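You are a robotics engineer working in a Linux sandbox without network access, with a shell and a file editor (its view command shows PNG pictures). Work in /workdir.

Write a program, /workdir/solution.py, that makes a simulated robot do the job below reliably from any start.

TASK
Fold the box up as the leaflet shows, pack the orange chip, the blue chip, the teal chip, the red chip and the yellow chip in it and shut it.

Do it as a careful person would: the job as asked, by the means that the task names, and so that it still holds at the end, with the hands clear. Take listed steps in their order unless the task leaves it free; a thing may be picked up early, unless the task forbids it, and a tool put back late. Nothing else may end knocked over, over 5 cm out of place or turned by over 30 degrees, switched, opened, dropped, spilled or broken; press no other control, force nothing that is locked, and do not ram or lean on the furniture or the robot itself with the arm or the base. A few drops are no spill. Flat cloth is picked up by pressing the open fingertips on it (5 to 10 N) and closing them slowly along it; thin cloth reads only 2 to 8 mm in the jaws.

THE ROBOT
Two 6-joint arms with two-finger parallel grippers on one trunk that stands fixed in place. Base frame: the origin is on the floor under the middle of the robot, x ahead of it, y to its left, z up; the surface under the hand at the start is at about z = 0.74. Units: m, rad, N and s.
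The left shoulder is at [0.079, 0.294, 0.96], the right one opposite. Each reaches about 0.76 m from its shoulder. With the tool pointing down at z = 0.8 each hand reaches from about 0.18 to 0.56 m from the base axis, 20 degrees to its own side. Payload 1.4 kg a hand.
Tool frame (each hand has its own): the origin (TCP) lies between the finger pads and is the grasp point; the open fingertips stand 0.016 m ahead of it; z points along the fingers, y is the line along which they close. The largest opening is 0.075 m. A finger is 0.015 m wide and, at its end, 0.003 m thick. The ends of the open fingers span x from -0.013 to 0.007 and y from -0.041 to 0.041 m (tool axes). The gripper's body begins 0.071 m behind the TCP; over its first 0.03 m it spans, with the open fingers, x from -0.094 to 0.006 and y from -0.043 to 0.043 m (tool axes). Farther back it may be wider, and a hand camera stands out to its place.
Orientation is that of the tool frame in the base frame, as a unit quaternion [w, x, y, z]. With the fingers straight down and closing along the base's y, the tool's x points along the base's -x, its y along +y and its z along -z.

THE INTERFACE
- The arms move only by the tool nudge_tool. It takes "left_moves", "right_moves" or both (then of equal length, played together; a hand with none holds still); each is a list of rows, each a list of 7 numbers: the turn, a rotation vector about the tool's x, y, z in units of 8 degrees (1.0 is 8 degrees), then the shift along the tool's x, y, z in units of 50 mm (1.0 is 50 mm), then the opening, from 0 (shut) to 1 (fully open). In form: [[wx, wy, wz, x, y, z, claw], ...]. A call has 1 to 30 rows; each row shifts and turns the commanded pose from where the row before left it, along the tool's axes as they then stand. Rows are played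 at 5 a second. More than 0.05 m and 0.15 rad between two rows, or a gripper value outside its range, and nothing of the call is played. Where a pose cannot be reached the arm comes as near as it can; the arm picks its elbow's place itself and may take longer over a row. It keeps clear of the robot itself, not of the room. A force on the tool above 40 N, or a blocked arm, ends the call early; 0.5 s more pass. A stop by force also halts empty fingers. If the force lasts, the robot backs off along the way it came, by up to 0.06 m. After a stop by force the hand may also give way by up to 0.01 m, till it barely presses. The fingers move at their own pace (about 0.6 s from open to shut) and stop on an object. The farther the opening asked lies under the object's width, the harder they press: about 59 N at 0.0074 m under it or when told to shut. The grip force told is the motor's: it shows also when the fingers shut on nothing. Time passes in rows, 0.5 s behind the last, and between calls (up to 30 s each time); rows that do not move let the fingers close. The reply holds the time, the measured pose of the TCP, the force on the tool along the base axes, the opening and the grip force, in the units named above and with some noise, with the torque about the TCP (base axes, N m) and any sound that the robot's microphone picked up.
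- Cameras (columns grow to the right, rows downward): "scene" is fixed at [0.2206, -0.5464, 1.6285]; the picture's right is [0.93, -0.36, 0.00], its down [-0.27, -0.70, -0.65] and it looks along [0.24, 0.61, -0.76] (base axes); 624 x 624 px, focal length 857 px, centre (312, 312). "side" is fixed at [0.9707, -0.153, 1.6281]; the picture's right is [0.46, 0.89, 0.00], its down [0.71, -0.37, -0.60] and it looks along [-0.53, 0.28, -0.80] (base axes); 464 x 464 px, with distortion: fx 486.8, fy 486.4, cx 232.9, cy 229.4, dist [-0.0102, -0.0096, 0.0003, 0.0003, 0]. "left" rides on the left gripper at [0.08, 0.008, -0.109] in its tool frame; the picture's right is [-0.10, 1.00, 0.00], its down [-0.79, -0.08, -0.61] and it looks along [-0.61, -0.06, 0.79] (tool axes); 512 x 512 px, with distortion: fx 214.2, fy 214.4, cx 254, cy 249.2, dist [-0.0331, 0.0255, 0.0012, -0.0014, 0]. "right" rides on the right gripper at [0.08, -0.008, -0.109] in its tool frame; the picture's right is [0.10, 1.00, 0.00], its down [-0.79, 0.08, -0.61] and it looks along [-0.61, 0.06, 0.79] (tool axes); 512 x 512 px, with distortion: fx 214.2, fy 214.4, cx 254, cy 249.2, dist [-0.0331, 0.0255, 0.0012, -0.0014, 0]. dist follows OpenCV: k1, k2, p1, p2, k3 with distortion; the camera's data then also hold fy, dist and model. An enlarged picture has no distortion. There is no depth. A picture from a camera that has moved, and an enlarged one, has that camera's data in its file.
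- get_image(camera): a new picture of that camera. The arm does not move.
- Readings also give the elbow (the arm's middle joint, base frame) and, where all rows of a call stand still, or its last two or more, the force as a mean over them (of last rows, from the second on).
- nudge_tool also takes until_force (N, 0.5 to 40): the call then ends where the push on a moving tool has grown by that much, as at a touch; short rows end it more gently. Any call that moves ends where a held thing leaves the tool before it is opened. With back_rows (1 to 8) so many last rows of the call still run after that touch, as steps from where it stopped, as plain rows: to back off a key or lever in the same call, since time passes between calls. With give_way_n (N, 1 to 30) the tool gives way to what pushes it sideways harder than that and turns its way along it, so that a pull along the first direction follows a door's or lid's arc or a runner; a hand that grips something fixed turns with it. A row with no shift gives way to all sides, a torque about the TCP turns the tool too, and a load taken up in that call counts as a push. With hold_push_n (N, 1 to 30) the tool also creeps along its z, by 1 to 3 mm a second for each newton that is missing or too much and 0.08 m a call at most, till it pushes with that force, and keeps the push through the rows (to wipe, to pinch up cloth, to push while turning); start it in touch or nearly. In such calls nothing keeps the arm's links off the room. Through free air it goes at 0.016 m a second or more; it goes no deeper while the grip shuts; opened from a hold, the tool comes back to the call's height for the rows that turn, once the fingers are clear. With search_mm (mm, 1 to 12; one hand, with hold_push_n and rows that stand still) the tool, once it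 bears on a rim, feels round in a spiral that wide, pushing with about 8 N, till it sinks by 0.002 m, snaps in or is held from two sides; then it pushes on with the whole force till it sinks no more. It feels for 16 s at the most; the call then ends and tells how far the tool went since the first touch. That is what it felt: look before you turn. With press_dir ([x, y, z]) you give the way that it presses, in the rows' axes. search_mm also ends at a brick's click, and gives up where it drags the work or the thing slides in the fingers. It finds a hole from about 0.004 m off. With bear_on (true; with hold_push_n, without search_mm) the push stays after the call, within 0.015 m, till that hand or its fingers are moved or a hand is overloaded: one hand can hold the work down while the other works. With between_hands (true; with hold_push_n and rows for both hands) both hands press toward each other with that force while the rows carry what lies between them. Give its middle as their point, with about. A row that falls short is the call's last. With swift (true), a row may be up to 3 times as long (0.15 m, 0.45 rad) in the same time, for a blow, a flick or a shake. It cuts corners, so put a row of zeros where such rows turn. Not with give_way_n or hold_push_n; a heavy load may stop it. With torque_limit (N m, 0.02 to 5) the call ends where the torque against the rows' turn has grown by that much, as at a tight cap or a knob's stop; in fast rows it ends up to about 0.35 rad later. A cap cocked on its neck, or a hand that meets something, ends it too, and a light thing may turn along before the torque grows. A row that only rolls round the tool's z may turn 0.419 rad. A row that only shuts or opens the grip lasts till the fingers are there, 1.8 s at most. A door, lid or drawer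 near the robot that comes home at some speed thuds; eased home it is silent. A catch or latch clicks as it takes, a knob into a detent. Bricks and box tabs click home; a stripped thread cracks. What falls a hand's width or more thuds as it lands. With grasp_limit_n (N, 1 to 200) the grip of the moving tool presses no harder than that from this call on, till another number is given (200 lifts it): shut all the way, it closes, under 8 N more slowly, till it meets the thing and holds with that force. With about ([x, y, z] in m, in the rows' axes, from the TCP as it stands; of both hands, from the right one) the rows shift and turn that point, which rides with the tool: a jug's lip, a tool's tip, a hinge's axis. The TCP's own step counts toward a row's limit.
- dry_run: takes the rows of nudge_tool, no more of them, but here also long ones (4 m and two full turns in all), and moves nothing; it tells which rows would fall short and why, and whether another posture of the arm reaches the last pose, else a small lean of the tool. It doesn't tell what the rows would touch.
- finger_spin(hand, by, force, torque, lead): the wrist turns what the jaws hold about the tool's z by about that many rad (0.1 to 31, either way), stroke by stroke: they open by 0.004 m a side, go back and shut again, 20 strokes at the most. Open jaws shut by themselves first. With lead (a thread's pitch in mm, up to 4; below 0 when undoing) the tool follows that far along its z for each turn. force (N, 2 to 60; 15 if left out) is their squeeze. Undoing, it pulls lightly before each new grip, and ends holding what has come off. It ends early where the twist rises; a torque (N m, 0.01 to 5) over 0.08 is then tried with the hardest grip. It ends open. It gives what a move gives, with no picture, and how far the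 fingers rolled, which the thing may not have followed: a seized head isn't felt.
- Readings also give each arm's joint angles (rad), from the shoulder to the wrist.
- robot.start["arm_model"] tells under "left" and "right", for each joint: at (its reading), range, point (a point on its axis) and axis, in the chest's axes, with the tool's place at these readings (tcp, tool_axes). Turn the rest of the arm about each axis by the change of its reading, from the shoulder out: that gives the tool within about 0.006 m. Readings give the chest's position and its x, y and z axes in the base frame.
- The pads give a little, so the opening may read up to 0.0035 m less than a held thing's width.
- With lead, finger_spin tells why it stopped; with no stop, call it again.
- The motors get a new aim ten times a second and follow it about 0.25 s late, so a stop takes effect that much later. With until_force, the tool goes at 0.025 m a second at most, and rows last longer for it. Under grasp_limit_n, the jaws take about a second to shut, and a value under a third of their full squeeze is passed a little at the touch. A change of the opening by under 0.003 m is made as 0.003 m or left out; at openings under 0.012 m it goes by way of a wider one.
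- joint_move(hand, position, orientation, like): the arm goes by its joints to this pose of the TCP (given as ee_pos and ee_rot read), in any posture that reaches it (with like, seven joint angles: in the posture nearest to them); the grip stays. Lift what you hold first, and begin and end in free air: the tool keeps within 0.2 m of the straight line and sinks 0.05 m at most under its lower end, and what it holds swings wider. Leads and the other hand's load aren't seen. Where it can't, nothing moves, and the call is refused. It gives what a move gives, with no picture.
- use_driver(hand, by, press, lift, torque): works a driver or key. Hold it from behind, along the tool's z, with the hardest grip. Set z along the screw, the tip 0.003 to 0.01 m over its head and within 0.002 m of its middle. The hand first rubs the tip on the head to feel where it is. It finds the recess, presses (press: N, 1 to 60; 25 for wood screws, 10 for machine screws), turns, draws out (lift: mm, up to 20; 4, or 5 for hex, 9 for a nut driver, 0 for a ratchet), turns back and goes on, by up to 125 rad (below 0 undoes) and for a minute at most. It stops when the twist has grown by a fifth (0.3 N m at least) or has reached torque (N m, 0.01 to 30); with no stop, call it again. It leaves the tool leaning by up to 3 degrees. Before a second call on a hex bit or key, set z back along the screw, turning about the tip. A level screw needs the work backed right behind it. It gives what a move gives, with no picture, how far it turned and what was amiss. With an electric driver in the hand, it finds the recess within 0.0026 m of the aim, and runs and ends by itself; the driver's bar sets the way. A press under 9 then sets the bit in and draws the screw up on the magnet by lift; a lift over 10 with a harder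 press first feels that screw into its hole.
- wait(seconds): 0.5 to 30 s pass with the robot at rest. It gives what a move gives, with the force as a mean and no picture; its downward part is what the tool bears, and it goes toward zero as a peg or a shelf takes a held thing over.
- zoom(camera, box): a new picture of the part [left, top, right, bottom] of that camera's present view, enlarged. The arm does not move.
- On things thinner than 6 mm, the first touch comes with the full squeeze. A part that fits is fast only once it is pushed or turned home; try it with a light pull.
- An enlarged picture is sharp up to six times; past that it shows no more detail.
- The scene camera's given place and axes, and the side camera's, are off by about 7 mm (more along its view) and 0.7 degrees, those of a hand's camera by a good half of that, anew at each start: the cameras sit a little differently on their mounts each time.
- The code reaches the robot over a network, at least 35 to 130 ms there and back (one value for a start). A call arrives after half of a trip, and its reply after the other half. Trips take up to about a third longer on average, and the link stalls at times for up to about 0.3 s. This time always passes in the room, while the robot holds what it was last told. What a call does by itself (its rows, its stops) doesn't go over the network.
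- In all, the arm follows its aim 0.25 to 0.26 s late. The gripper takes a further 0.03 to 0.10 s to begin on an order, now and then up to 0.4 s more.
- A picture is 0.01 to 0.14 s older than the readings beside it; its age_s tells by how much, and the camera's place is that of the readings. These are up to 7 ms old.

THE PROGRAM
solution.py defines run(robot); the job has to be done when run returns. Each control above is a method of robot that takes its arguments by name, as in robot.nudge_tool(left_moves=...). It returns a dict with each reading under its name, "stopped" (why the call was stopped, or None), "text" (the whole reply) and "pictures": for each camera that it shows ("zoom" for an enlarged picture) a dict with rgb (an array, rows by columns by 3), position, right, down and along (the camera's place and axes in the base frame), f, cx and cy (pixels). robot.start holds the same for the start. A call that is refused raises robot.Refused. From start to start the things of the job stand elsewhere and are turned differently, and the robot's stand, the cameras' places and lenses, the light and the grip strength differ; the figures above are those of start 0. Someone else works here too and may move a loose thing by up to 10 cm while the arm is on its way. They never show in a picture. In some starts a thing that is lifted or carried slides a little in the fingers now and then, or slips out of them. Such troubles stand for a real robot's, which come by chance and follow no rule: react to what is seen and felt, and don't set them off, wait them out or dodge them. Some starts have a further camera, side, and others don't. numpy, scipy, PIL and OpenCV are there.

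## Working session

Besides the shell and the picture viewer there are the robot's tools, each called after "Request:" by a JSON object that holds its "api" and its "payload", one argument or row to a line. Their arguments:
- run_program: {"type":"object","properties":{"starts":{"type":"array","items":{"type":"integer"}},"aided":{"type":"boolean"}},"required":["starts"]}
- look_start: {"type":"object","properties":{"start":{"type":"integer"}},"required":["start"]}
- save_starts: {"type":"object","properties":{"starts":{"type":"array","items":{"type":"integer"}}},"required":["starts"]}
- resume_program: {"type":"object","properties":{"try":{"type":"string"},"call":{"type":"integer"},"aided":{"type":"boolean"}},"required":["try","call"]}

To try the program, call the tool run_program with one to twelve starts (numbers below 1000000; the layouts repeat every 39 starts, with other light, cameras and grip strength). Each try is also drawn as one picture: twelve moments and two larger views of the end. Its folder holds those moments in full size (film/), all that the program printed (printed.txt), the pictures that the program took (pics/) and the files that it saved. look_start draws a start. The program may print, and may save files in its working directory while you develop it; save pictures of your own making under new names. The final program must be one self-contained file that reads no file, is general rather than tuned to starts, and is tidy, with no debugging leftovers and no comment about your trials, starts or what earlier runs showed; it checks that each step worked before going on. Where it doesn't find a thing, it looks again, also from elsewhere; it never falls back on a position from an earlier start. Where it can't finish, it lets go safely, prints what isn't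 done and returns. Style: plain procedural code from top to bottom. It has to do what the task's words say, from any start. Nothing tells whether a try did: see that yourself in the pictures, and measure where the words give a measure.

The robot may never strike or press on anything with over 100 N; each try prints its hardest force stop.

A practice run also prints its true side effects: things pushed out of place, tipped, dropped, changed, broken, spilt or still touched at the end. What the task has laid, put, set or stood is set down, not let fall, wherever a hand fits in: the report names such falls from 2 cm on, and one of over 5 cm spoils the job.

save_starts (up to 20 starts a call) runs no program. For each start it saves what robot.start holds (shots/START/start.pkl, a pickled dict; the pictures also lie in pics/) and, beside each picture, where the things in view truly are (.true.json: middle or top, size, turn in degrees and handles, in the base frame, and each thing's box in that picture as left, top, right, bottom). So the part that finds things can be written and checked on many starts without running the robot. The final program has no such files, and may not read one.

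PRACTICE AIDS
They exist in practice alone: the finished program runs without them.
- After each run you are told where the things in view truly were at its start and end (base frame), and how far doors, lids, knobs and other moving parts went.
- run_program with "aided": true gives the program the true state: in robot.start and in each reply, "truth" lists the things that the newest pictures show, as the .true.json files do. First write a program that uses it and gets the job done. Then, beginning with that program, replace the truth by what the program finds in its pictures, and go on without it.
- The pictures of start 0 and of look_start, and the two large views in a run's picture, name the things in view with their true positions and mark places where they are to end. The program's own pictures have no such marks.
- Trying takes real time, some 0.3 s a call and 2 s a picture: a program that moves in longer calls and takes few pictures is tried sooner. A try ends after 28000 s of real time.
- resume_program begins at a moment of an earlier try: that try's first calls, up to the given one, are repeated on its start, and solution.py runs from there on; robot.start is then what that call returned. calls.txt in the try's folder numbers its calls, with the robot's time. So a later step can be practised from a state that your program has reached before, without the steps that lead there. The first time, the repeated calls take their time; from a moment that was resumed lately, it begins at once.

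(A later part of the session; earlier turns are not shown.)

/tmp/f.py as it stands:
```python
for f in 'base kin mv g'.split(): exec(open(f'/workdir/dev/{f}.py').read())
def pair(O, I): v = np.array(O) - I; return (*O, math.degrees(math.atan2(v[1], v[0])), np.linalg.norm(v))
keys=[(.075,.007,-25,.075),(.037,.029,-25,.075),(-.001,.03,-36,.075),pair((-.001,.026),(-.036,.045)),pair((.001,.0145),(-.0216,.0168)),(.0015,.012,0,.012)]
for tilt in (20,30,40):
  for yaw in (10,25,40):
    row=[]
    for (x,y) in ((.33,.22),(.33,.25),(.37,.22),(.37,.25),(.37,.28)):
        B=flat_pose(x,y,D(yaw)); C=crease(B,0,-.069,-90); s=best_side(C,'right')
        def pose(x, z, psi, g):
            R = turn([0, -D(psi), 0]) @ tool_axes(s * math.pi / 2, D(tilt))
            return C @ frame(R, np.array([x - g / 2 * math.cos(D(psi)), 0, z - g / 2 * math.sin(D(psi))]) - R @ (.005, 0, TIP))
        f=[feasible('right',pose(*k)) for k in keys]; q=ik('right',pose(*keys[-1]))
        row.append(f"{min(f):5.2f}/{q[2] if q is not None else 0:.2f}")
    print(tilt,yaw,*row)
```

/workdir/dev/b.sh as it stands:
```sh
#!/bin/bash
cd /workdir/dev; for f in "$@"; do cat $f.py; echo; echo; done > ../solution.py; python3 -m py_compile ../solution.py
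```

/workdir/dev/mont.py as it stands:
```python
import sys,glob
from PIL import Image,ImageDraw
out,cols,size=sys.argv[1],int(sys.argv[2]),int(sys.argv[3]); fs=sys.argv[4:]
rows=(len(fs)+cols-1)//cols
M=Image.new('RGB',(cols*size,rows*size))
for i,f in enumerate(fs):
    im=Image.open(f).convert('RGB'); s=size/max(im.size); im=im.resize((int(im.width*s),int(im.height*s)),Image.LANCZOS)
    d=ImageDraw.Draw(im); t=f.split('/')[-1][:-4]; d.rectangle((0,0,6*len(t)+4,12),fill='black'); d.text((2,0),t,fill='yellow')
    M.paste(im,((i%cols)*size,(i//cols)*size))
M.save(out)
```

```bash
cd /workdir/src; cat c_see_box.py; cat ../dev/l.sh; cat ../dev/vm.py
```

```text
# ---------------------------------------------------------------- seeing the box

SLOTS = [np.array([(s * 34.7, -64.2), (s * 71.6, -64.2), (s * 71.6, -59.8), (s * 34.7, -59.8)][::-s]) / 1000 for s in (1, -1)]
TURNS = 12
# Where creases that hang on one another tend to end up.
WRAPPED = {"front wall": 89, "wall top": 84, "inner wall": 96, "right front ear": 90, "left front ear": 90, "right side": 89, "left side": 89}
GUESSES = [WRAPPED, {"front wall": 0, "wall top": 15, "inner wall": 0}, {"front wall": 0, "wall top": 45, "inner wall": 0},
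           {"front wall": 30, "wall top": 75, "inner wall": 5}, {"front wall": 55, "wall top": 75, "inner wall": 45},
           {"back wall": 35, "lid": 0}, {"back wall": 57, "lid": 54, "flap": 30}, {"back wall": 88, "lid": 70, "flap": 30},
           {"back wall": 88, "lid": 93, "flap": 86}]


def make_plan():
    """The flat blank as a picture at two pixels a mm, in which each panel has its number and the rest is -1."""
    plan = np.full((1000, 1000), -1, np.int16)
    for k, outline in [*enumerate(panel[3] for panel in PANELS.values()), *((-1, slot) for slot in SLOTS)]:
        cv2.fillPoly(plan, [np.int32((outline * 2000 + (500, 400)) * 16)], k, shift=4)
    return plan


def panel_at(points):
    return PLAN[tuple(np.clip(points[..., k] * 2000 + zero + 0.5, 0, 999).astype(int) for k, zero in ((1, 400), (0, 500)))]


def make_edges():
    """Points on both faces along all cut edges and creases: their panel, place, outward way, face and whether on a crease."""
    rows = []
    for k, (parent, _, _, outline) in enumerate(PANELS.values()):
        for ring in [outline] + SLOTS * (k == 0):
            for a, b in zip(ring, np.roll(ring, -1, 0)):
                out, count = unit((b[1] - a[1], a[0] - b[0])), int(np.linalg.norm(b - a) / 0.005 + 0.3)
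                for p in a + np.outer((np.arange(count) + 0.5) / max(count, 1), b - a):
                    beyond = panel_at(p + 0.001 * out)
                    crease = beyond >= 0 and NAMES[beyond] == parent
                    if beyond < 0 or crease:
                        rows += [(k, *(p - crease * face * 0.0012 * out), face * CARD / 2, *out, 0, face, crease) for face in (1, -1)]
    rows = np.array(rows)
    return dict(panel=rows[:, 0].astype(int), point=rows[:, 1:4], out=rows[:, 4:7], face=rows[:, 7], crease=rows[:, 8] > 0)


PLAN = make_plan()
EDGES = make_edges()


def hidden(points, eye, frames, own=-1):
    """Which points the box's panels, other than their own, hide from the eye."""
    local, eyes = ((p - frames[:, None, :3, 3]) @ frames[:, :3, :3] for p in (points, eye))
    t = local[..., 2] / (local[..., 2] - eyes[..., 2] + 1e-9)
    number = np.arange(len(NAMES))[:, None]
    crossed = panel_at(local[..., :2] + t[..., None] * (eyes - local)[..., :2]) == number
    return (crossed & (t > 0) & (t < 1) & (number != own)).any(0)


def edge_points(pose, angles, eye=None):
    """The box's edge points and their directions in the base frame, and which of them an eye at that place sees."""
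    frames, k = np.array(list(panel_frames(pose, angles).values())), EDGES["panel"]
    R = frames[k, :3, :3]
    points = np.einsum("nij,nj->ni", R, EDGES["point"]) + frames[k, :3, 3]
    along = np.einsum("nij,nj->ni", R, np.cross(UP, EDGES["out"]))
    if eye is None:
        return points, along
    ray = np.einsum("nji,nj->ni", R, eye - points)
    seen = (ray[:, 2] * EDGES["face"] > 0) | (np.sum(ray * EDGES["out"], 1) > 0)
    seen &= ~EDGES["crease"] | (np.array([0] + [angles[name] for name in NAMES[1:]])[k] > 45)
    seen &= points[:, 2] > TABLE - 0.003
    seen[seen] = ~hidden(points[seen], eye, frames, k[seen])
    return points, along, seen


def prepare(view):
    """Add to a view its gradients, and maps of how near each pixel lies to an edge of each direction, at three widths."""
    g = np.log(cv2.GaussianBlur(view["rgb"].astype(np.float32), (0, 0), 0.8) + 10)
    warm = g[..., 0] - g[..., 2]
    planes = np.dstack([g.mean(2), 0.8 * cv2.GaussianBlur(warm, (0, 0), 0.8)])
    gx, gy = (cv2.Sobel(planes, cv2.CV_32F, *order, scale=1 / 8) for order in ((1, 0), (0, 1)))
    xx, xy, yy = (gx * gx).sum(2), (gx * gy).sum(2), (gy * gy).sum(2)
    strength, way = np.sqrt(np.hypot(xx - yy, 2 * xy)), np.arctan2(2 * xy, xx - yy) / 2
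    v, u = np.indices(warm.shape, np.float32)
    ridge = np.all([strength >= cv2.remap(strength, u + s * np.cos(way), v + s * np.sin(way), cv2.INTER_LINEAR) for s in (1, -1)], 0)
    # The gripper is grey and shows below its fingertips.
    tips = project(view, apply(inverse(view["mount"]), [(0.006, s * OPEN / 2, TIP + 0.002) for s in (1, -1)]))
    free = cv2.erode(np.uint8((v < tips[:, 1].min()) | (warm > 0.33) | (warm < -0.55)), np.ones((7, 7)), borderValue=0) > 0
    faint = max(0.011, 1.9 * np.median(strength[free]))
    maps = np.zeros((3, TURNS, *warm.shape), np.float32)
    for k in range(TURNS):
        aligned = ridge & free & (np.cos(2 * (way - k * math.pi / TURNS)) > math.cos(D(34)))
        for least in (faint, 2.5 * faint):
            distance = cv2.distanceTransform(np.uint8(~(aligned & (strength > least))), cv2.DIST_L2, 5)
            for level, width in enumerate((5, 2.2, 1)):
                near = np.exp(-0.5 * np.minimum(distance / width, 5) ** 2)
                maps[level, k] += (near - 0.7 * cv2.blur(near, (31, 31)) - 0.15) * free / 2
    view.update(gradients=np.dstack([gx, gy]), free=free, faint=faint, maps=maps)
    return view


def pixels(view, points, along):
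    """Where points show in a view, and the direction across their edges there."""
    c = apply(inverse(view["pose"]), points)
    uv = project(view, c)
    t = project(view, c + 0.001 * along @ view["pose"][:3, :3]) - uv
    return uv, np.arctan2(t[..., 0], -t[..., 1])


def read_map(view, level, uv, across):
    rows, columns = view["free"].shape
    u, v = np.clip(uv[..., 0] + 0.5, 0, columns - 1).astype(int), np.clip(uv[..., 1] + 0.5, 0, rows - 1).astype(int)
    return view["maps"][level][np.round(across * TURNS / math.pi).astype(int) % TURNS, v, u]


def agreement(view, pose, angles, level, known=True):
    """How much of the box's edges, posed and folded like this, lies on edges of the picture."""
    points, along, seen = edge_points(pose, angles, view["pose"][:3, 3])
    weight = known * np.where(EDGES["crease"], 0.3, 1) / np.repeat(np.maximum(seen[::2] * 1 + seen[1::2], 1), 2)
    return read_map(view, level, *pixels(view, points[seen], along[seen])) @ weight[seen]


def search(view, points, along, pose, reach, spin, level=0, count=4):
    """The best few places for a rigid set of edge points, within reach and spin (degrees) of pose."""
    step = (0.006, 0.0025, 0.001)[level] * np.linalg.norm(pose[:3, 3] - view["pose"][:3, 3]) * 900 / view["f"]
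    middle, size = points.mean(0), np.linalg.norm(points - points.mean(0), axis=1).mean()
    shifts = np.arange(-math.ceil(reach / step), math.ceil(reach / step) + 1) * step
    grid = np.array([(x, y, 0) for x in shifts for y in shifts])
    spins = np.linspace(-D(spin), D(spin), 2 * math.ceil(D(spin) * size / step) + 1)
    moves, scores = [hinge(middle, UP, a) for a in spins], []
    for T in moves:
        turned = apply(T, points)
        uv = project(view, np.float32(apply(inverse(view["pose"]), turned)) + np.float32(grid @ view["pose"][:3, :3])[:, None])
        if reach > 0.1:
            across = pixels(view, turned + grid[:, None], along @ T[:3, :3].T)[1]
        else:
            across = pixels(view, turned, along @ T[:3, :3].T)[1]
        scores.append(read_map(view, level, uv, across).sum(1))
    scores = np.reshape(scores, (len(spins), len(shifts), len(shifts)))
    peaks = np.flatnonzero(scores == maximum_filter(scores, 5))
    return [shifted(moves[k // len(grid)], grid[k % len(grid)]) @ pose for k in peaks[np.argsort(-scores.flat[peaks])[:count]]]


def known_edges(creases):
    """Which edge points do not hang on any of these creases."""
    def hangs(name):
        return name is not None and (name in creases or hangs(PANELS[name][0]))

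    return np.array([not hangs(name) for name in NAMES])[EDGES["panel"]]


def place_box(view, pose, angles, reach, spin, known):
    """The box's best pose within reach and spin of this one, by its known edge points."""
    def best(pose, reach, spin, level, count):
        points, along, seen = edge_points(pose, angles, view["pose"][:3, 3])
        use = np.flatnonzero(seen & known)[::(5, 2, 1)[level]]
        return search(view, points[use], along[use], pose, reach, spin, level, count)

    poses = [best(pose, 0.007, 2.5, 1, 1)[0] for pose in best(pose, reach, spin, 0, 4 if reach < 0.05 else 10)]
    return max(poses, key=lambda pose: agreement(view, pose, angles, 1, known))


def refine(view, pose, angles, known, loose={}, camera=(D(0.1), 0.0006), widths=(3, 2, 1.5, 1.5)):
    """Fit the camera, the box's pose and the loose creases (name: spread in degrees) to the nearest edges of the picture.

    Gives the view with its camera refitted, the pose, the angles, the share of edge points that fit and the fit's information.
    """
    spread = np.r_[np.repeat(camera, 3), [0.02, 0.02, 0.2] if camera[1] < 0.01 else [1e-6] * 3, list(loose.values())]

    def state(x):
        x = x * spread
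        return (dict(view, pose=view["pose"] @ twist(x[:6])), pose @ flat_pose(*x[6:9], z=0),
                {**angles, **{name: angles[name] + d for name, d in zip(loose, x[9:])}})

    def where(x):
        moved, *box = state(x)
        return pixels(moved, *(part[seen] for part in edge_points(*box)))

    x = np.zeros(len(spread))
    for width in widths:
        moved, *box = state(x)
        points, along, seen = edge_points(*box, moved["pose"][:3, 3])
        uv = np.clip(pixels(moved, points, along)[0] + 0.5, 0, np.array(view["free"].shape[::-1]) - 1).astype(int)
        seen &= known & view["free"][uv[:, 1], uv[:, 0]]
        if seen.sum() < 60:
            return dict(view=view, pose=pose, angles=angles, share=0)
        uv, across = where(x)
        n = np.c_[np.cos(across), np.sin(across)]
        steps = np.linspace(-width - 1, width + 1, 25)
        line = np.float32(uv[:, None] + steps[:, None] * n[:, None])
        g = cv2.remap(view["gradients"], line[..., 0], line[..., 1], cv2.INTER_LINEAR)
        r = np.linalg.norm(g[..., :2] * n[:, None, :1] + g[..., 2:] * n[:, None, 1:], axis=2)
        peak = (r[:, 1:-1] >= r[:, :-2]) & (r[:, 1:-1] > r[:, 2:]) & (r[:, 1:-1] > view["faint"])
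        worth = peak * np.minimum(r[:, 1:-1] / view["faint"], 3) * np.exp(-0.5 * (steps[1:-1] / width * 1.5) ** 2)
        offset, found = steps[1:-1][worth.argmax(1)], worth.max(1) > 0
        J = np.array([np.sum((where(x + 1e-3 * d)[0] - uv) * n, 1) * 1e3 for d in np.eye(len(x))]).T
        dx = np.zeros(len(x))
        for scale in (width, width / 2, width / 2.5):
            weight = found / (1 + ((offset - J @ dx) / scale) ** 2) ** 2 / (2.5 * scale) ** 2
            information = J.T @ (J * weight[:, None]) + np.eye(len(x))
            dx = np.linalg.solve(information, J.T @ (weight * offset) - x)
        x = x + dx
    moved, pose, angles = state(x)
    return dict(view=moved, pose=pose, angles=angles, share=np.mean(found & (abs(offset - J @ dx) < 1)),
                information=information / np.outer(spread, spread))


def fit_blank(view, pose, reach, spin):
    """Fit the camera, which may be degrees off, to the flat blank somewhere near pose; None if the blank does not show."""
    flat, known = dict.fromkeys(NAMES[1:], 0), known_edges([])
    points, along, seen = edge_points(pose, flat, view["pose"][:3, 3])
    use = np.flatnonzero(seen & (EDGES["face"] > 0))[::3]
    for tilt in ((0, 0), (1, 0), (-1, 0), (0, 1), (0, -1)):
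        tilted = dict(view, pose=view["pose"] @ frame(turn(D(4) * np.array([*tilt, 0]))))
        fits = [refine(tilted, place, flat, known, camera=(0.07, 0.02), widths=(16, 12, 9, 6, 4))
                for place in search(tilted, points[use], along[use], pose, reach, spin, count=3 if spin < 90 else 10)]
        fit = max(fits, key=lambda fit: agreement(fit["view"], fit["pose"], flat, 1))
        fit = refine(fit["view"], fit["pose"], flat, known, camera=(0.03, 0.01), widths=(4, 3, 2, 1.5, 1.5))
        if fit["share"] > 0.7 and agreement(fit["view"], fit["pose"], flat, 1) > 60:
            return fit
    return None


def worth(fits, angles, levels=(1, 2)):
    return sum(agreement(fit["view"], fit["pose"], angles, level) for fit in fits for level in levels)


def scan(fits, angles, name, span, step, levels):
    """The angles with this crease at its best within span of where it is; a change has to earn a little."""
    choices = [{**angles, name: angles[name] + change} for change in np.arange(-span, span + 1, step)
               if change == 0 or angles[name] + change > -3 or name == "flap"]
    return max(choices, key=lambda choice: worth(fits, choice, levels) - 0.05 * abs(choice[name] - angles[name]))


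def loose_creases(names):
    """The creases, besides these, that are bent and not locked in the front wall."""
    return [name for name, angle in BOX["angles"].items() if angle > 3 and name not in names and not (BOX["wrapped"] and name in WRAPPED)]


def fit_box(view, names):
    """Find the box in a view by all of it that does not hang on the named creases; None if it does not show there."""
    known, bent = known_edges(names), loose_creases(names)
    fits = []
    for reach, spin, least in ((0.03, 12, 0.6), (0.14, 40, 0.48), (0.25, 180, 0.6)):
        fit = dict(view=view, pose=place_box(view, BOX["pose"], BOX["angles"], reach, spin, known))
        angles = BOX["angles"]
        for name in bent:
            angles = scan([fit], angles, name, 14, 2, [1])
        fits.append(refine(view, fit["pose"], angles, known, dict.fromkeys(bent, 3)))
        fit = max(fits, key=lambda fit: agreement(fit["view"], fit["pose"], fit["angles"], 1, known))
        if fit["share"] > least:
            return fit
    return None


def fit_creases(fits, names):
    """The named creases' angles by all these views, as a last fit, and by how much that beats any other reading."""
    angles = fits[-1]["angles"]
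    if len(names) == 1:
        # A crease that was bent further seldom stands lower than before, and never stays far past square.
        choices = [{**angles, names[0]: a} for a in range(-2, 112, 1 if names[0] == "back wall" else 2)]
        worths = np.array([worth(fits, choice) - 0.5 * np.clip(angles[names[0]] - 8 - choice[names[0]], 0, 16)
                           - max(0, choice[names[0]] - 96) for choice in choices])
    else:
        choices = [angles] + [{**angles, **guess} for guess in GUESSES if names[0] in guess]
        for span, step, levels in ((18, 3, (0, 1)), (6, 1.5, (1, 2))):
            for name in names:
                choices = [scan(fits, choice, name, span, step, levels) for choice in choices]
        worths = np.array([worth(fits, choice) for choice in choices])
    best = choices[worths.argmax()]
    others = [w for w, choice in zip(worths, choices) if abs(choice[names[0]] - best[names[0]]) > 9]
    fit = refine(fits[-1]["view"], fits[-1]["pose"], best, known_edges([]), dict.fromkeys(names, 1.5), widths=(2, 1.5))
    return fit, worths.max() - max(others, default=0)
#!/bin/bash
python3 - "$@" <<'P'
import sys,re,os
for d in sys.argv[1:]:
    print("#####",d); out=[]
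    for l in open(d+"/log.txt"):
        l=l.rstrip()
        if l.startswith("L "): out.append(l.split(" ",2)[2] if not os.environ.get("C") else l[2:].replace(" ",":",1))
        elif l.startswith("=="): out.append("\n"+l[3:])
        elif l.startswith("   sync") or l.startswith("#") or "held thing" in l and ">" in l[:5] and not os.environ.get("H"): pass
        else: out.append("{"+re.sub(r"\s+"," ",l.strip())[:int(os.environ.get('W',100))]+"}")
    print(" ".join(out)[:int(os.environ.get('N',5000))]); print(open(d+"/printed.txt").read()[-300:])
P
import sys,pickle,cv2,numpy as np
# vm.py cols size files... -> /tmp/m.png montage of dumped views
cols,size=int(sys.argv[1]),int(sys.argv[2]); ims=[]
for f in sys.argv[3:]:
    d=pickle.load(open(f,'rb')); im=cv2.resize(d['view']['rgb'],(size,size),interpolation=cv2.INTER_AREA); cv2.putText(im,f.split('start')[-1].replace('/views/',':')[:-4],(2,14),0,.5,(255,255,0),1); ims.append(im)
ims+=[ims[0]*0]*(-len(ims)%cols)
cv2.imwrite('/tmp/m.png',np.vstack([np.hstack(ims[i:i+cols]) for i in range(0,len(ims),cols)])[...,::-1])
```

```bash
cd /workdir/runs; ls | tail -12; N=2600 C=1 ../dev/l.sh 099_start40 099_start41 099_start46 099_start49 099_start66
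```

```text
096_start9
097_start9
098_start40
098_start42
099_start39
099_start40
099_start41
099_start46
099_start49
099_start50
099_start53
099_start66
##### 099_start40

calibrate @0 t=0 lv 0 0 {cal 30 right 14 worst [5. 5. 6. 8.]} {gauge [4. 1.] -0.4} 
find_board @98 t=121 lv 0 0 
fold_sides @102 t=130 lv 0 0 {BLOCKED slide row 10 (left): 40 N [1009, 316]} 114:slide(mv-18,-6) {BLOCKED slide row 8 (left): 40 N [1009, 316]} 125:slide() 134:slide(mv9,16) 144:r:Fals(rs24) 157:r+(rs72) 172:r+(rs83) 182:carry(mv-6,7) 192:r:Fals(ls12) 202:r:Fals(ls29) 212:r:Fals(ls46 err-4,3,-1) 224:r+(ls73 err-3,3,-1) 240:r+(ls82 err-3,2,-0) 
fold_ears @240 t=451 lv 0 0 250:carry(mv-7,5 err-2,3,-1) 269:e(rbe50 err-2,3,-1)** 280:e(rbe81 err-2,2,-1) 293:e(lbe44 err-2,3,-1) 305:e(lbe84 err-5,4,-1) 315:carry(err3,0,-1) 327:e(rfe52) 338:e(rfe86) 351:e(lfe58) 364:e(lfe82 err4,-1,-1) 374:square_up(rs83) 383:square_up(ls80) 
fold_front_wall @383 t=736 lv 0 0 394:r:Fals(wt12) 404:r:Fals(wt26/18 mv14,13) 417:r+(wt24/18 mv12,6) 428:r:Fals(wt24/18 mv8,3) 438:carry() 448:r:Fals(wt24/19) 459:r:Fals(wt22 mv6,4) {BLOCKED roll_up row 2 (left): 47 N [1145, 1088]} 473:r(wt28/19 mv7,5) 486:r:Fals(wt40/36) 500:r+(wt72) 510:carry(mv8,-4) 515:(fw1) 579:wrap_wall(fw94/90 wt98/70 iw95/107 mv9,-12 err3,-3,-0)** {> 588 heard: click, click} 592:seat_tabs(fw90 wt82 iw96) 
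crease_lid @592 t=1151 lv 1 -3 602:r:Fals(rw2 mv5,4 err2,3,-1) 611:r:Fals(rw8 err2,4,-1) 625:r:Fals(rw32)* 637:r+(rw69 err2,4,-1) 650:r+(rw77 err3,5,-1) 660:carry() 672:r+(rw84 err1,4,-1) 684:r+(rw86 err2,5,-1) 694:carry(err1,4,-0) 706:r:Fals(lw16 mv-8,0 err-4,4,-1)* {BLOCKED roll_up row 3 (left): 40 N [1113, 316]} 722:r(lw16 err-4,5,-1)* 735:r:Fals(lw38 err-4,5,-1)* 750:r+(lw70 err-4,5,-1)* 765:r+(lw78 err-4,4,-0)* 781:r+(lw84 err-4,5,-1)* 796:r+(lw92 err-5,5,-1)* 806:carry() 816:r:Fals(f24/18 mv-4,8 err-2,6,-1) 833:r:Fals(f38)** 846:r+(f62 err0,6,-1) 
fold_back_wall @846 t=1745 lv 1 -3 858:tip_back(bw36) 
ready_to_pack @858 t=1781 lv 1 -3 868:carry() 873:() 
pack orange @873 t=1810 lv 1 -3 {orange at 564,-232 e-9,-4,0} 894:put_chip(err2,1,-1) {orange in -43,33,-0 e2,-1,0} 
pack blue @894 t=1838 lv 1 -3 {blue at 546,-135 e-7,-4,0} 915:put_chip() {blue in 48,37,-0 e-0,0,0} 
pack teal @915 t=1867 lv 1 -3 {teal at 482,-209 e-7,-3,0} 943:put_chip() {teal in 0,36,-1 e-0,1,0} 
pack red @943 t=1904 lv 1 -3 {red at 464,-111 e-5,-3,0} 964:put_chip() {red in -33,-20,-0 e2,2,0} 
pack yellow @964 t=1932 lv 1 -3 {yellow at 398,-185 e-5,-2,0} 985:put_chip() {yellow in 37,-20,-4 e-1,1,0} 
shut @985 t=1957 lv 1 -3 1007:lower_lid(bw87? l94 f86 mv-0,11)
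The box is folded, packed and shut.

##### 099_start41

calibrate @0 t=0 lv 0 0 {cal 27 right 11 worst [ 3. 3. 14. 36.]} {gauge [-5. -4.] -1.1} 
find_board @98 t=118 lv 0 0 
fold_sides @102 t=127 lv 0 0 111:slide(mv-16,-8) 122:r:Fals(rs8) 135:r:Fals(rs28)* 147:r+(rs72) 160:r+(rs87) 170:carry() 180:r:Fals(ls6) 190:r:Fals(ls25) 203:r+(ls71) 218:r+(ls82) 
fold_ears @218 t=440 lv -1 0 233:e(rbe42)* 245:e(rbe84) 257:e(lbe54) 269:e(lbe80) 279:carry(mv-7,3) 291:e(rfe44) 304:e(rfe84) 320:e(lfe47)* 332:e(lfe84) 341:square_up(rs85) 350:square_up(ls82) 
fold_front_wall @350 t=706 lv 0 0 362:r:Fals(wt8) 373:r:Fals(wt14 mv9,3) 385:r:Fals(wt22/16 mv7,5) 398:r:Fals(wt23)* 412:r:Fals(wt34)* 424:r+(wt66) 434:carry() 439:(fw1) 497:wrap_wall(fw90 wt81/70 iw96/107 mv4,-16) {> 505 heard: click, click} 510:seat_tabs(fw90 wt82 iw96) 
crease_lid @510 t=1015 lv 0 -2 525:r:Fals(rw14)** 538:r:Fals(rw36)* 550:r+(rw72) 562:r+(rw82) 574:r+(rw86) 584:carry() 597:r:Fals(lw22)* 610:r+(lw70) 625:r+(lw90)* 635:carry() 649:r:Fals(f26)* 661:r+(f62) 
fold_back_wall @661 t=1400 lv 1 -2 673:tip_back(bw37 mv2,-8) 
ready_to_pack @673 t=1436 lv 1 -2 683:carry() 687:() 
pack orange @687 t=1464 lv 1 -2 {orange at 258,-27 e-0,-1,0} 708:put_chip(err3,-2,-1) {orange in -42,30,1 e0,-5,0} 
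pack blue @708 t=1489 lv 1 -2 {blue at 307,-114 e-2,-2,0} 729:put_chip() {blue in 49,30,1 e-2,-3,0} 
pack teal @729 t=1517 lv 1 -2 {teal at 344,-22 e-1,-2,0} 757:put_chip() {teal in 6,34,-1 e-1,-5,0} 
pack red @757 t=1554 lv 1 -2 {red at 394,-108 e-4,-3,0} 778:put_chip() {red in -30,-23,1 e2,-3,0} 
pack yellow @778 t=1580 lv 1 -2 {yellow at 430,-15 e-4,-3,0} 799:put_chip() {yellow in 38,-21,-2 e-2,-1,0} 
shut @799 t=1604 lv 1 -2 821:lower_lid(bw88? l94 f86)
The box is folded, packed and shut.

##### 099_start46

calibrate @0 t=0 lv 0 0 {cal 29 right 13 worst [4. 5. 6. 6.]} {gauge [12. -4.] -0.3} 
find_board @95 t=105 lv 0 0 
fold_sides @99 t=114 lv 0 0 109:slide(mv-10,34) 119:slide(mv-2,10) 130:r:Fals(ls18) 140:r:Fals(ls34) 152:r+(ls72) 167:r+(ls80) 177:carry(mv5,-7) 188:r:Fals(rs10) 202:r:Fals(rs28)* 215:r+(rs76 mv6,2) 231:r+(rs81) 
fold_ears @231 t=408 lv -2 0 241:carry() 253:e(rbe50) 265:e(rbe82) 279:e(lbe48) 291:e(lbe78) 301:carry(mv-5,4) 314:e(rfe54) 327:e(rfe86) 343:e(lfe55)* 355:e(lfe82) 365:square_up(rs80) 374:square_up(ls84) 
fold_front_wall @374 t=681 lv -3 0 389:r:Fals(wt10) 400:r:Fals(wt18 mv11,7) {BLOCKED roll_up row 2 (left): 42 N [1128, 316]} 414:r(wt26/19 mv8,9) {BLOCKED roll_up row 9 (left): 41 N [1128, 316]} 427:r(wt36/31 mv15,16) 437:carry(mv6,-0) 449:r+(wt57 mv11,-0) 462:r+(wt73) 472:carry() 477:(fw-1) 537:wrap_wall(fw90 wt82/70 iw96/108 mv-0,-13) {> 542 heard: click, click} 547:seat_tabs(fw90 wt82 iw96) 
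crease_lid @547 t=1009 lv -4 -3 558:r:Fals(rw2) 572:r:Fals(rw4)* 589:r:Fals(rw8)** 604:r:Fals(rw28)* 616:r+(rw73) 629:r+(rw80 mv7,-1) 642:r+(rw86) 652:carry() 666:r:Fals(lw18)* 676:r:Fals(lw37) 688:r+(lw76) 702:r+(lw82) 714:r+(lw90) 724:carry() 736:r:Fals(f4 mv2,7) 747:r:Fals(f4) 761:r:Fals(f21/12 mv1,7 err1,5,0)* 775:r:Fals(f39/35 err2,5,0)* 787:r+(f50/55) 799:r+(f58/63) 
fold_back_wall @799 t=1580 lv -3 -3 809:carry() 821:tip_back(bw35) 
ready_to_pack @821 t=1631 lv -3 -3 831:carry() 835:() 
pack orange @835 t=1658 lv -3 -3 {orange at 507,-86 e-4,-3,0} 856:put_chip() {orange in -42,40,-1 e4,1,0} 
pack blue @856 t=1683 lv -3 -3 {blue at 445,-9 e-2,-3,0} 877:put_chip() {blue in 47,31,-1 e-0,2,0} 
pack teal @877 t=1708 lv -3 -3 {teal at 423,-106 e-2,-2,0} 905:put_chip() {teal in 2,38,-1 e1,1,0} 
pack red @905 t=1743 lv -3 -3 {red at 359,-28 e-2,-1,0} {BLOCKED put_chip the fingers missed the chip [1365]} 918:put_chip() {red none} {red at 442,-74 e-4,0,0} 939:put_chip() {red in -32,-15,-4 e4,3,0} 
pack yellow @939 t=1780 lv -3 -3 {yellow at 339,-127 e-2,-1,0} 960:put_chip() {yellow in 37,-20,-4 e-0,3,0} 
shut @960 t=1805 lv -3 -3 982:lower_lid(bw88? l98 f69/85 mv1,9 err-1,3,-0)
The box is folded, packed and shut.

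##### 099_start49

calibrate @0 t=0 lv 0 0 {cal 30 right 14 worst [4. 5. 5. 6.]} {gauge [7. 2.] -0.1} 
find_board @98 t=116 lv 0 0 
fold_sides @102 t=125 lv 0 0 111:slide(mv11,4) 122:r:Fals(rs16 mv6,-2) 135:r:Fals(rs38)* 148:r+(rs78) 161:r+(rs82) 171:carry(err-4,1,0) 182:r:Fals(ls12/5 err-5,1,-0) 193:r:Fals(ls14/9 err-5,1,-0) 203:r:Fals(ls29 err-4,0,0) 215:r+(ls71 err-4,-0,0) 230:r+(ls82 err-5,1,0) 
fold_ears @230 t=442 lv -2 0 240:carry(mv-7,3 err-5,1,-0) 256:e(rbe49)* 269:e(rbe84 err-3,2,-0) 286:e(lbe54 err-7,1,-0)* 298:e(lbe86 err-7,1,-0) 308:carry(mv-4,7) 321:e(rfe46) 333:e(rfe84) 347:e(lfe58) 360:e(lfe86) 370:square_up(rs86) 379:square_up(ls82) 
fold_front_wall @379 t=724 lv -1 0 389:r:Fals(wt11) 399:r:Fals(wt24/18) 415:r:Fals(wt32)* 429:r+(wt70) 439:carry() 444:(fw2) 503:wrap_wall(fw100/90 wt84/70 iw96/107 mv2,-7) {> 509 heard: click, click} 514:seat_tabs(fw90 wt82 iw96) 
crease_lid @514 t=981 lv -1 -2 528:r:Fals(rw18)* 541:r:Fals(rw38)* 553:r+(rw73 mv6,3 err2,4,-0) 566:r+(rw88 mv10,-0 err0,4,-0) 576:carry() 592:r:Fals(lw20 mv-7,2 err-4,5,-1)** 603:r:Fals(lw38) 616:r+(lw74) 631:r+(lw81 err-4,2,-0)* {BLOCKED roll_up row 2 (left): 40 N [1128, 316]} 648:r(lw81 err-4,2,-0)* 664:r+(lw87 err-4,2,0)* 674:carry() 685:r:Fals(f16/12 err-2,4,-0) 699:r:Fals(f41/36 err0,6,-0)* 713:r+(f68/60 err-3,7,-0) 
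fold_back_wall @713 t=1428 lv -1 -2 725:tip_back(bw36 mv6,-3) 
ready_to_pack @725 t=1464 lv -1 -2 735:carry() 740:() 
pack orange @740 t=1492 lv -1 -2 {orange at 244,-70 e1,0,0} 761:put_chip() {orange in -44,32,2 e0,-3,0} 
pack blue @761 t=1517 lv -1 -2 {blue at 274,-165 e-0,1,0} 782:put_chip() {blue in 45,29,0 e-1,0,0} 
pack teal @782 t=1544 lv -1 -2 {teal at 331,-83 e1,0,0} 810:put_chip() {teal in -1,33,2 e-1,-1,0} 
pack red @810 t=1578 lv -1 -2 {red at 360,-178 e-1,-0,0} 831:put_chip() {red in -32,-22,-0 e3,-1,0} 
pack yellow @831 t=1603 lv -1 -2 {yellow at 417,-96 e-1,0,0} 852:put_chip() {yellow in 34,-21,-2 e-0,1,0} 
shut @852 t=1627 lv -1 -2 874:lower_lid(bw92? l91/95 f67/84)
The box is folded, packed and shut.

##### 099_start66

calibrate @0 t=0 lv 0 0 {cal 26 right 10 worst [3. 3. 3. 3.]} {gauge [-12. -3.] -0.8} 
find_board @98 t=121 lv 0 0 
fold_sides @105 t=133 lv 0 0 115:slide(mv8,-7) 127:r:Fals(rs18) 141:r:Fals(rs36)* 154:r+(rs74) 166:r+(rs86) 176:carry() 185:r:Fals(ls18) 195:r:Fals(ls34 err-3,2,-0) 207:r+(ls69 err-4,2,-0) 222:r+(ls83)* 
fold_ears @222 t=432 lv 0 0 234:e(rbe46) 246:e(rbe80) 262:e(lbe48 err-3,2,-1)* 274:e(lbe82 err-4,2,-1) 284:carry(mv-7,2) 297:e(rfe50) 309:e(rfe87) 322:e(lfe56) 334:e(lfe86) 343:square_up(rs84) 351:square_up(ls81) 
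fold_front_wall @351 t=686 lv 0 0 362:r:Fals(wt10 err3,1,-1) 372:r:Fals(wt22/17) {BLOCKED roll_up row 2 (left): 46 N [1128, 316]} 386:r(wt34/28 mv6,12 err4,-1,-1) 398:r+(wt60) 411:r+(wt76 mv3,-7) 421:carry(mv4,8 err2,3,-1) 426:(fw-0) {> 476 heard: click, click} 487:wrap_wall(fw91 wt81 iw96) 
crease_lid @487 t=963 lv 0 -3 496:r:Fals(rw4 err1,4,-1) 513:r:Fals(rw22/27 err1,4,-0)** 528:r+(rw68)* 540:r+(rw88 mv5,3 err1,5,-1) 550:carry(err1,4,-0) 562:r:Fals(lw14 err-2,3,-0)* 572:r:Fals(lw40) 584:r+(lw78/72 err-2,3,-1) 596:r+(lw84) {BLOCKED roll_up row 3 (left): 40 N [1113, 316]} 608:r(lw86) 618:carry() 635:r:Fals(f30/18 mv-3,8 err-2,7,-2)** 652:r:Fals(f48/39 err-3,6,-0)** 664:r+(f54 err-2,3,-0) 676:r+(f60) 
fold_back_wall @676 t=1383 lv -1 -3 688:tip_back(bw37) 
ready_to_pack @688 t=1419 lv -1 -3 698:carry() 703:() 
pack orange @703 t=1447 lv -1 -3 {orange at 440,-223 e-3,-3,0} 724:put_chip(err5,-0,-1) {orange in -43,33,0 e5,-3,0} 
pack blue @724 t=1474 lv -1 -3 {blue at 387,-140 e-1,-3,0} 745:put_chip() {blue in 48,31,-1 e1,-3,0} 
pack teal @745 t=1500 lv -1 -3 {teal at 355,-234 e-1,-2,0} {BLOCKED put_chip row 11 (right): the held thing left the tool; the commanded pose is no [1372, 316]} 768:put_chip() {teal none} {teal none} {teal none} {teal at 324,14 e-2,-2,0} {teal at 325,14 e-0,-2,0} 805:put_chip() {teal in -0,34,-0 e1,-4,0} 
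pack red @805 t=1574 lv -1 -3 {red at 300,-150 e-1,-3,0} 827:put_chip(err5,-0,-1) {red in -31,-17,-3 e4,-3,0} 
pack yellow @827 t=1600 lv -1 -3 {yellow at 267,-245 e-2,-3,0} 849:put_chip() {yellow in 39,-19,-3 e2,-1,0} 
shut @849 t=1627 lv -1 -3 872:lower_lid(bw91? l93 f68/83 mv0,7)
The box is folded, packed and shut.
```

```bash
cd /workdir/runs; for r in 099_start50 099_start53; do echo $r; sed -n '/== shut/,$p' $r/log.txt | cut -c1-260; grep -a "^#" $r/log.txt | grep -a -B0 "flap" | tail -12 | head -3| cut -c1-330; done; cat ../src/x1.py; ls 099_start50 | head -30 | tr '\n' ' '; sed -n '883,910p' 099_start50/calls.txt | cut -c1-150
```

```text
099_start50
== shut @883 t=1742 lv 0 -1
L 905 lower_lid(bw49? l52 f24 mv3,6 err-3,3,-0)
# 905 [0.368 0.197] -26 fw=89 wt=84 iw=96 bw=49 lid=52 flap=24 rs=89 rfe=90 rbe=83 rw=91 ls=89 lfe=90 lbe=75 lw=88 | true lfe=90 ls=89 fw=89 wt=86 iw=93 lbe=90 bw=59 lw=89 rfe=90 lid=53 flap=23 rw=87 rs=89 rbe=90
L 930 lower_lid(bw43? l54/42 f53/68 mv10,-55)*
# 930 [0.353 0.143] -26 fw=89 wt=84 iw=96 bw=43 lid=54 flap=53 rs=89 rfe=90 rbe=79 rw=83 ls=89 lfe=90 lbe=77 lw=88 | true lfe=90 ls=89 fw=89 wt=86 iw=93 lbe=86 bw=90 lw=89 rfe=90 lid=42 flap=68 rw=87 rs=89 rbe=90
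   BLOCKED lower_lid row 6 (left):  40 N  [1421, 316]
   sync 939 right was off [ 0.2 -1.8 -0.3 -6.3 -1.2  2.7] 
   sync 942 left was off [-0.8 -0.5  0.5 -0.7  4.4  2.2] 
L 947 lower_lid(bw46? l52/41 f50/68)
# 947 [0.354 0.146] -26 fw=89 wt=84 iw=96 bw=46 lid=52 flap=50 rs=89 rfe=90 rbe=75 rw=87 ls=89 lfe=90 lbe=75 lw=92 | true lfe=90 ls=89 fw=89 wt=86 iw=93 lbe=86 bw=51 lw=89 rfe=90 lid=41 flap=68 rw=87 rs=89 rbe=86
   ERR Stuck('the lid does not stay shut') [('shut', 1450)]
# 743 [0.395 0.251] -2 fw=89 wt=84 iw=96 bw=37 flap=62 rs=89 rfe=90 rbe=85 rw=102 ls=89 lfe=90 lbe=86 lw=86 | true lfe=90 ls=89 fw=89 wt=85 iw=94 lbe=84 bw=36 lw=89 rfe=90 flap=60 rw=87 rs=89 rbe=84
# 753 [0.365 0.188] -26 fw=89 wt=84 iw=96 bw=35 flap=61 rs=89 rfe=90 rbe=84 rw=87 ls=89 lfe=90 lbe=84 lw=83 | true lfe=90 ls=89 fw=89 wt=85 iw=94 lbe=84 bw=36 lw=89 rfe=90 flap=60 rw=87 rs=89 rbe=84
# 758 [0.362 0.194] -25 fw=89 wt=84 iw=96 bw=36 flap=54 rs=89 rfe=90 rbe=88 rw=89 ls=89 lfe=90 lbe=86 lw=90 | true lfe=90 ls=89 fw=89 wt=85 iw=94 lbe=84 bw=36 lw=89 rfe=90 flap=60 rw=87 rs=89 rbe=84
099_start53
== shut @874 t=1761 lv -1 -2
   sync 898 left was off [-0.6  0.1 -0.4  0.5  1.3  1.7] 
L 903 lower_lid(bw49? l53 f24 mv2,7)
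# 903 [0.379 0.23 ] -21 fw=89 wt=84 iw=96 bw=49 lid=53 flap=24 rs=89 rfe=90 rbe=81 rw=85 ls=89 lfe=90 lbe=69 lw=90 | true rs=89 fw=89 rfe=90 wt=89 bw=62 rbe=91 iw=90 ls=89 lbe=90 lw=86 lfe=90 lid=53 rw=86 flap=20
L 928 lower_lid(bw49? l57/51 f35/44 mv6,-78)*
# 928 [0.357 0.155] -19 fw=89 wt=84 iw=96 bw=49 lid=57 flap=35 rs=89 rfe=90 rbe=81 rw=71 ls=89 lfe=90 lbe=73 lw=90 | true rs=89 fw=89 rfe=90 wt=89 bw=48 rbe=86 iw=90 ls=89 lbe=86 lw=86 lfe=90 lid=51 rw=86 flap=44
L 950 lower_lid(bw89? l95 f68/82 mv2,6)
# 950 [0.361 0.16 ] -20 fw=89 wt=84 iw=96 bw=89 lid=95 flap=68 rs=89 rfe=90 rbe=69 rw=61 ls=89 lfe=90 lbe=65 lw=76 | true rs=90 fw=89 rfe=90 wt=91 bw=87 rbe=90 iw=90 ls=90 lbe=94 lw=88 lfe=90 lid=96 rw=86 flap=82
# 731 [0.396 0.256] -3 fw=89 wt=84 iw=96 bw=35 flap=64 rs=89 rfe=90 rbe=84 rw=95 ls=89 lfe=90 lbe=84 lw=87 | true rs=89 fw=89 rfe=90 wt=83 bw=34 rbe=84 iw=96 ls=89 lbe=84 lw=86 lfe=90 rw=86 flap=64
# 741 [0.375 0.219] -19 fw=89 wt=84 iw=96 bw=34 flap=65 rs=89 rfe=90 rbe=83 rw=82 ls=89 lfe=90 lbe=85 lw=87 | true rs=89 fw=89 rfe=90 wt=83 bw=34 rbe=84 iw=96 ls=89 lbe=84 lw=86 lfe=90 rw=86 flap=64
# 746 [0.374 0.222] -19 fw=89 wt=84 iw=96 bw=34 flap=53 rs=89 rfe=90 rbe=87 rw=85 ls=89 lfe=90 lbe=84 lw=90 | true rs=89 fw=89 rfe=90 wt=83 bw=34 rbe=84 iw=96 ls=89 lbe=84 lw=86 lfe=90 rw=86 flap=64
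_move = move
def move(hand, *a, **k):
    try: return _move(hand, *a, **k)
    finally:
        f = sys._getframe(1)
        if f.f_code.co_name == "lower_lid" and DEV.get("shown", 0) < 26 and f.f_lineno - lower_lid.__code__.co_firstlineno > 28:
            peek(f.f_lineno - lower_lid.__code__.co_firstlineno); log("      presser z", round(1000 * apply(inverse(BOX["pose"]) @ true_pose("left"), (.004, -.037, TIP))[2], 1))
def run(robot):
    wake(robot); DEV["step"] = DEV["resume"]
    attempt(lower_lid); wait(5); peek("end")
calls.txt film film.png log.txt pics printed.txt solution.py state_0000.pkl state_0099.pkl state_0103.pkl state_0114.pkl state_0124.pkl state_0138.pkl state_0150.pkl state_0162.pkl state_0172.pkl state_0181.pkl state_0191.pkl state_0203.pkl state_0213.pkl state_0225.pkl state_0240.pkl state_0253.pkl state_0264.pkl state_0277.pkl state_0289.pkl state_0299.pkl state_0311.pkl state_0323.pkl state_0342.pkl 883 1742.1 s zoom
884 1744.7 s nudge_tool
885 1746.0 s nudge_tool
886 1746.8 s nudge_tool
887 1749.4 s nudge_tool
888 1750.6 s nudge_tool
889 1752.8 s nudge_tool
890 1754.3 s nudge_tool
891 1756.9 s nudge_tool
892 1758.3 s nudge_tool
893 1759.3 s nudge_tool
894 1762.6 s nudge_tool
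895 1764.4 s nudge_tool
896 1765.6 s nudge_tool
897 1767.0 s nudge_tool
898 1787.7 s wait
899 1789.9 s nudge_tool
900 1790.8 s nudge_tool
901 1793.4 s nudge_tool
902 1794.2 s nudge_tool
903 1794.3 s dry_run
904 1796.2 s nudge_tool
905 1796.3 s zoom
906 1799.9 s nudge_tool
907 1801.2 s nudge_tool
908 1802.0 s nudge_tool
909 1804.6 s nudge_tool
910 1805.8 s nudge_tool
```

```bash
cd /workdir/src; cat b.sh; sed -i 's/> 28:/> 26:/' x1.py; ./b.sh a_ b_ c_ d_ e_ z_ x1; grep -n "def lower_lid" ../solution.py
```

```text
#!/bin/bash
cd /workdir/src; for f in "$@"; do cat ${f}*.py; echo; echo; done > ../solution.py; python3 -m py_compile ../solution.py
1394:def lower_lid():
```

Request:
{"api": "resume_program", "payload": {
  "try": "099_start50",
  "call": 883,
  "aided": true
}}

```text
start 50: the program ran to its end; ended at 1798 s after 37 calls; force stops 2, the hardest at 40 N; side effects: sample box lid is still touched; picture: runs/100_start50/film.png
truly, at the start (base frame, m): box middle [0.516, 0.326, 0.741], turned -19.0 degrees; orange chip middle [0.418, 0.0, 0.757], turned -73.0 degrees; box inside top [0.517, 0.328, 0.743], turned -19.0 degrees; blue chip middle [0.483, -0.076, 0.757], turned -78.0 degrees; teal chip middle [0.503, 0.022, 0.757], turned -76.0 degrees; red chip middle [0.568, -0.055, 0.757], turned -72.0 degrees; yellow chip middle [0.589, 0.043, 0.757], turned -79.0 degrees; box left front ear middle [0.373, 0.277, 0.741], turned to -0.0 degrees (shut 90.0, open 0.0); box left side middle [0.404, 0.366, 0.741], turned to 0.0 degrees (shut 90.0, open 0.0); box front wall middle [0.486, 0.24, 0.741], turned to -0.0 degrees (shut 90.0, open 0.0); box wall top middle [0.477, 0.215, 0.741], turned to -0.0 degrees (shut 90.0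, open 0.0); box inner wall middle [0.469, 0.191, 0.741], turned to 0.0 degrees (shut 90.0, open 0.0); box left back ear middle [0.434, 0.452, 0.741], turned to 0.0 degrees (shut 90.0, open 0.0); box back wall middle [0.547, 0.413, 0.741], turned to -0.0 degrees (shut 90.0, open 0.0); box left lid wing middle [0.474, 0.533, 0.741], turned to 0.0 degrees (shut 90.0, open 0.0); box right front ear middle [0.597, 0.198, 0.741], turned to -0.0 degrees (shut 90.0, open 0.0)
truly, at the end (base frame, m): box middle [0.374, 0.194, 0.741], turned -27.0 degrees; orange chip middle [0.336, 0.253, 0.751], turned -29.0 degrees; box inside top [0.374, 0.196, 0.743], turned -27.0 degrees; blue chip middle [0.443, 0.202, 0.751], turned -25.0 degrees; teal chip middle [0.39, 0.227, 0.751], turned -27.0 degrees; red chip middle [0.336, 0.193, 0.751], turned -26.0 degrees; yellow chip middle [0.395, 0.163, 0.751], turned -27.0 degrees; box lid middle [0.4, 0.247, 0.837], turned to 58.2 degrees (shut 90.0, open 0.0); box wall top middle [0.344, 0.135, 0.787], turned to 84.9 degrees (shut 90.0, open 0.0); box front wall middle [0.342, 0.132, 0.764], turned to 89.4 degrees (shut 90.0, open 0.0); box inner wall middle [0.346, 0.139, 0.765], turned to 94.1 degrees (shut 90.0, open 0.0); box lid flap middle [0.379, 0.206, 0.903], turned to 23.9 degrees (shut 90.0, open 0.0); box back wall middle [0.409, 0.266, 0.761], turned to 61.4 degrees (shut 90.0, open 0.0); box left front ear middle [0.283, 0.166, 0.765], turned to 89.6 degrees (shut 90.0, open 0.0); box left lid wing middle [0.31, 0.274, 0.831], turned to 88.6 degrees (shut 90.0, open 0.0); box right front ear middle [0.405, 0.105, 0.765], turned to 89.6 degrees (shut 90.0, open 0.0)
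truly, parts that move: box left front ear turns from 90 (shut) to 0 (open) degrees: -0 at the start, -4.5 to 138.8 on the way, 89.6 at the end; box left side turns from 90 (shut) to 0 (open) degrees: 0 at the start, 0 to 137.2 on the way, 89 at the end; box front wall turns from 90 (shut) to 0 (open) degrees: -0 at the start, -0.4 to 92.2 on the way, 89.4 at the end; box wall top turns from 90 (shut) to 0 (open) degrees: -0 at the start, -0.1 to 118 on the way, 84.9 at the end; box inner wall turns from 90 (shut) to 0 (open) degrees: 0 at the start, -1.2 to 110.4 on the way, 94.1 at the end; box left back ear turns from 90 (shut) to 0 (open) degrees: 0 at the start, -4.5 to 139.2 on the way, 90.2 at the end; box back wall turns from 90 (shut) to 0 (open) degrees: -0 at the start, -0.5 to 90.7 on the way, 61.4 at the end; box left lid wing turns from 90 (shut) to 0 (open) degrees: 0 at the start, 0 to 148.4 on the way, 88.6 at the end
```

```bash
cd /workdir/runs/100_start50; cat log.txt | cut -c1-200; ls s*.png | wc -l; python3 ../../dev/mont.py /tmp/m.png 4 400 s*.png
```

```text
resume dt 0.09999999999990905
   27 bw=85.8 ll=6.5 ff=60.2 rw=86.7 lw=88.7 box [370. 194.] -26  l [ -5. 100. 122.] [ 1. -0. -6.] r [ -4. -77.  31.] [ 1.  2. -2.]
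      presser z 140.2
   28 bw=89.6 ll=6.1 ff=60.0 rw=86.7? lw=88.7 box [370. 194.] -26  l [-5. 95. 87.] [-1.  1.  1.] r [ -4. -77.  31.] [ 1.  2. -2.]
      presser z 104.9
   30 bw=90.6 ll=65.5 ff=59.7 rw=86.7? lw=88.7? box [370. 193.] -26  l [-4. 47. 51.] [-2.  3.  2.] r [ -5. -79.  28.] [ 1.  1. -2.]
      presser z 70.2
   31 bw=90.6 ll=67.3 ff=59.6 rw=86.7? lw=88.7 box [370. 193.] -26  l [-3. 46. 50.] [-1.  2. -0.] r [ -7. -87.  92.] [  0.  12. -10.]
      presser z 69.3
   34 bw=85.4 ll=78.4 ff=79.4 rw=86.7? lw=88.7? box [373. 199.] -26  l [-0. 42. 49.] [ 1.  1. -2.] r [ -6. -63.  65.] [-0. -6.  4.]
      presser z 68.1
   35 bw=85.8 ll=78.1 ff=79.2 rw=86.7? lw=88.7? box [373. 199.] -26  l [-2. 38. 46.] [-5.  4. 21.] r [ -5. -63.  65.] [-0. -6.  3.]
      presser z 62.2
   42 bw=90.5 ll=84.9 ff=39.7 rw=86.7? lw=88.7 box [373. 199.] -26  l [-0. 38. 37.] [ 3. -3.  4.] r [  -7. -121.   59.] [-0.  4. -6.]
      presser z 53.0
   43 bw=90.7 ll=87.6 ff=7.0 rw=86.7? lw=88.7 box [373. 198.] -26  l [ 1. 37. 36.] [-2.  2. 14.] r [  -8. -118.   60.] [-0.  4. -6.]
      presser z 49.9
   45 bw=61.4 ll=58.2 ff=23.9 rw=86.7? lw=88.6 box [374. 194.] -27  l [ -4.  82. 107.] [  4.   0. -10.] r [  -8. -114.   62.] [-0.  3. -4.]
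      presser z 120.9
   end bw=61.4 ll=58.2 ff=23.9 rw=86.7? lw=88.6 box [374. 194.] -27  l [ -5.  81. 108.] [ 3.  0. -8.] r [  -8. -114.   62.] [-0.  3. -4.]
10
```

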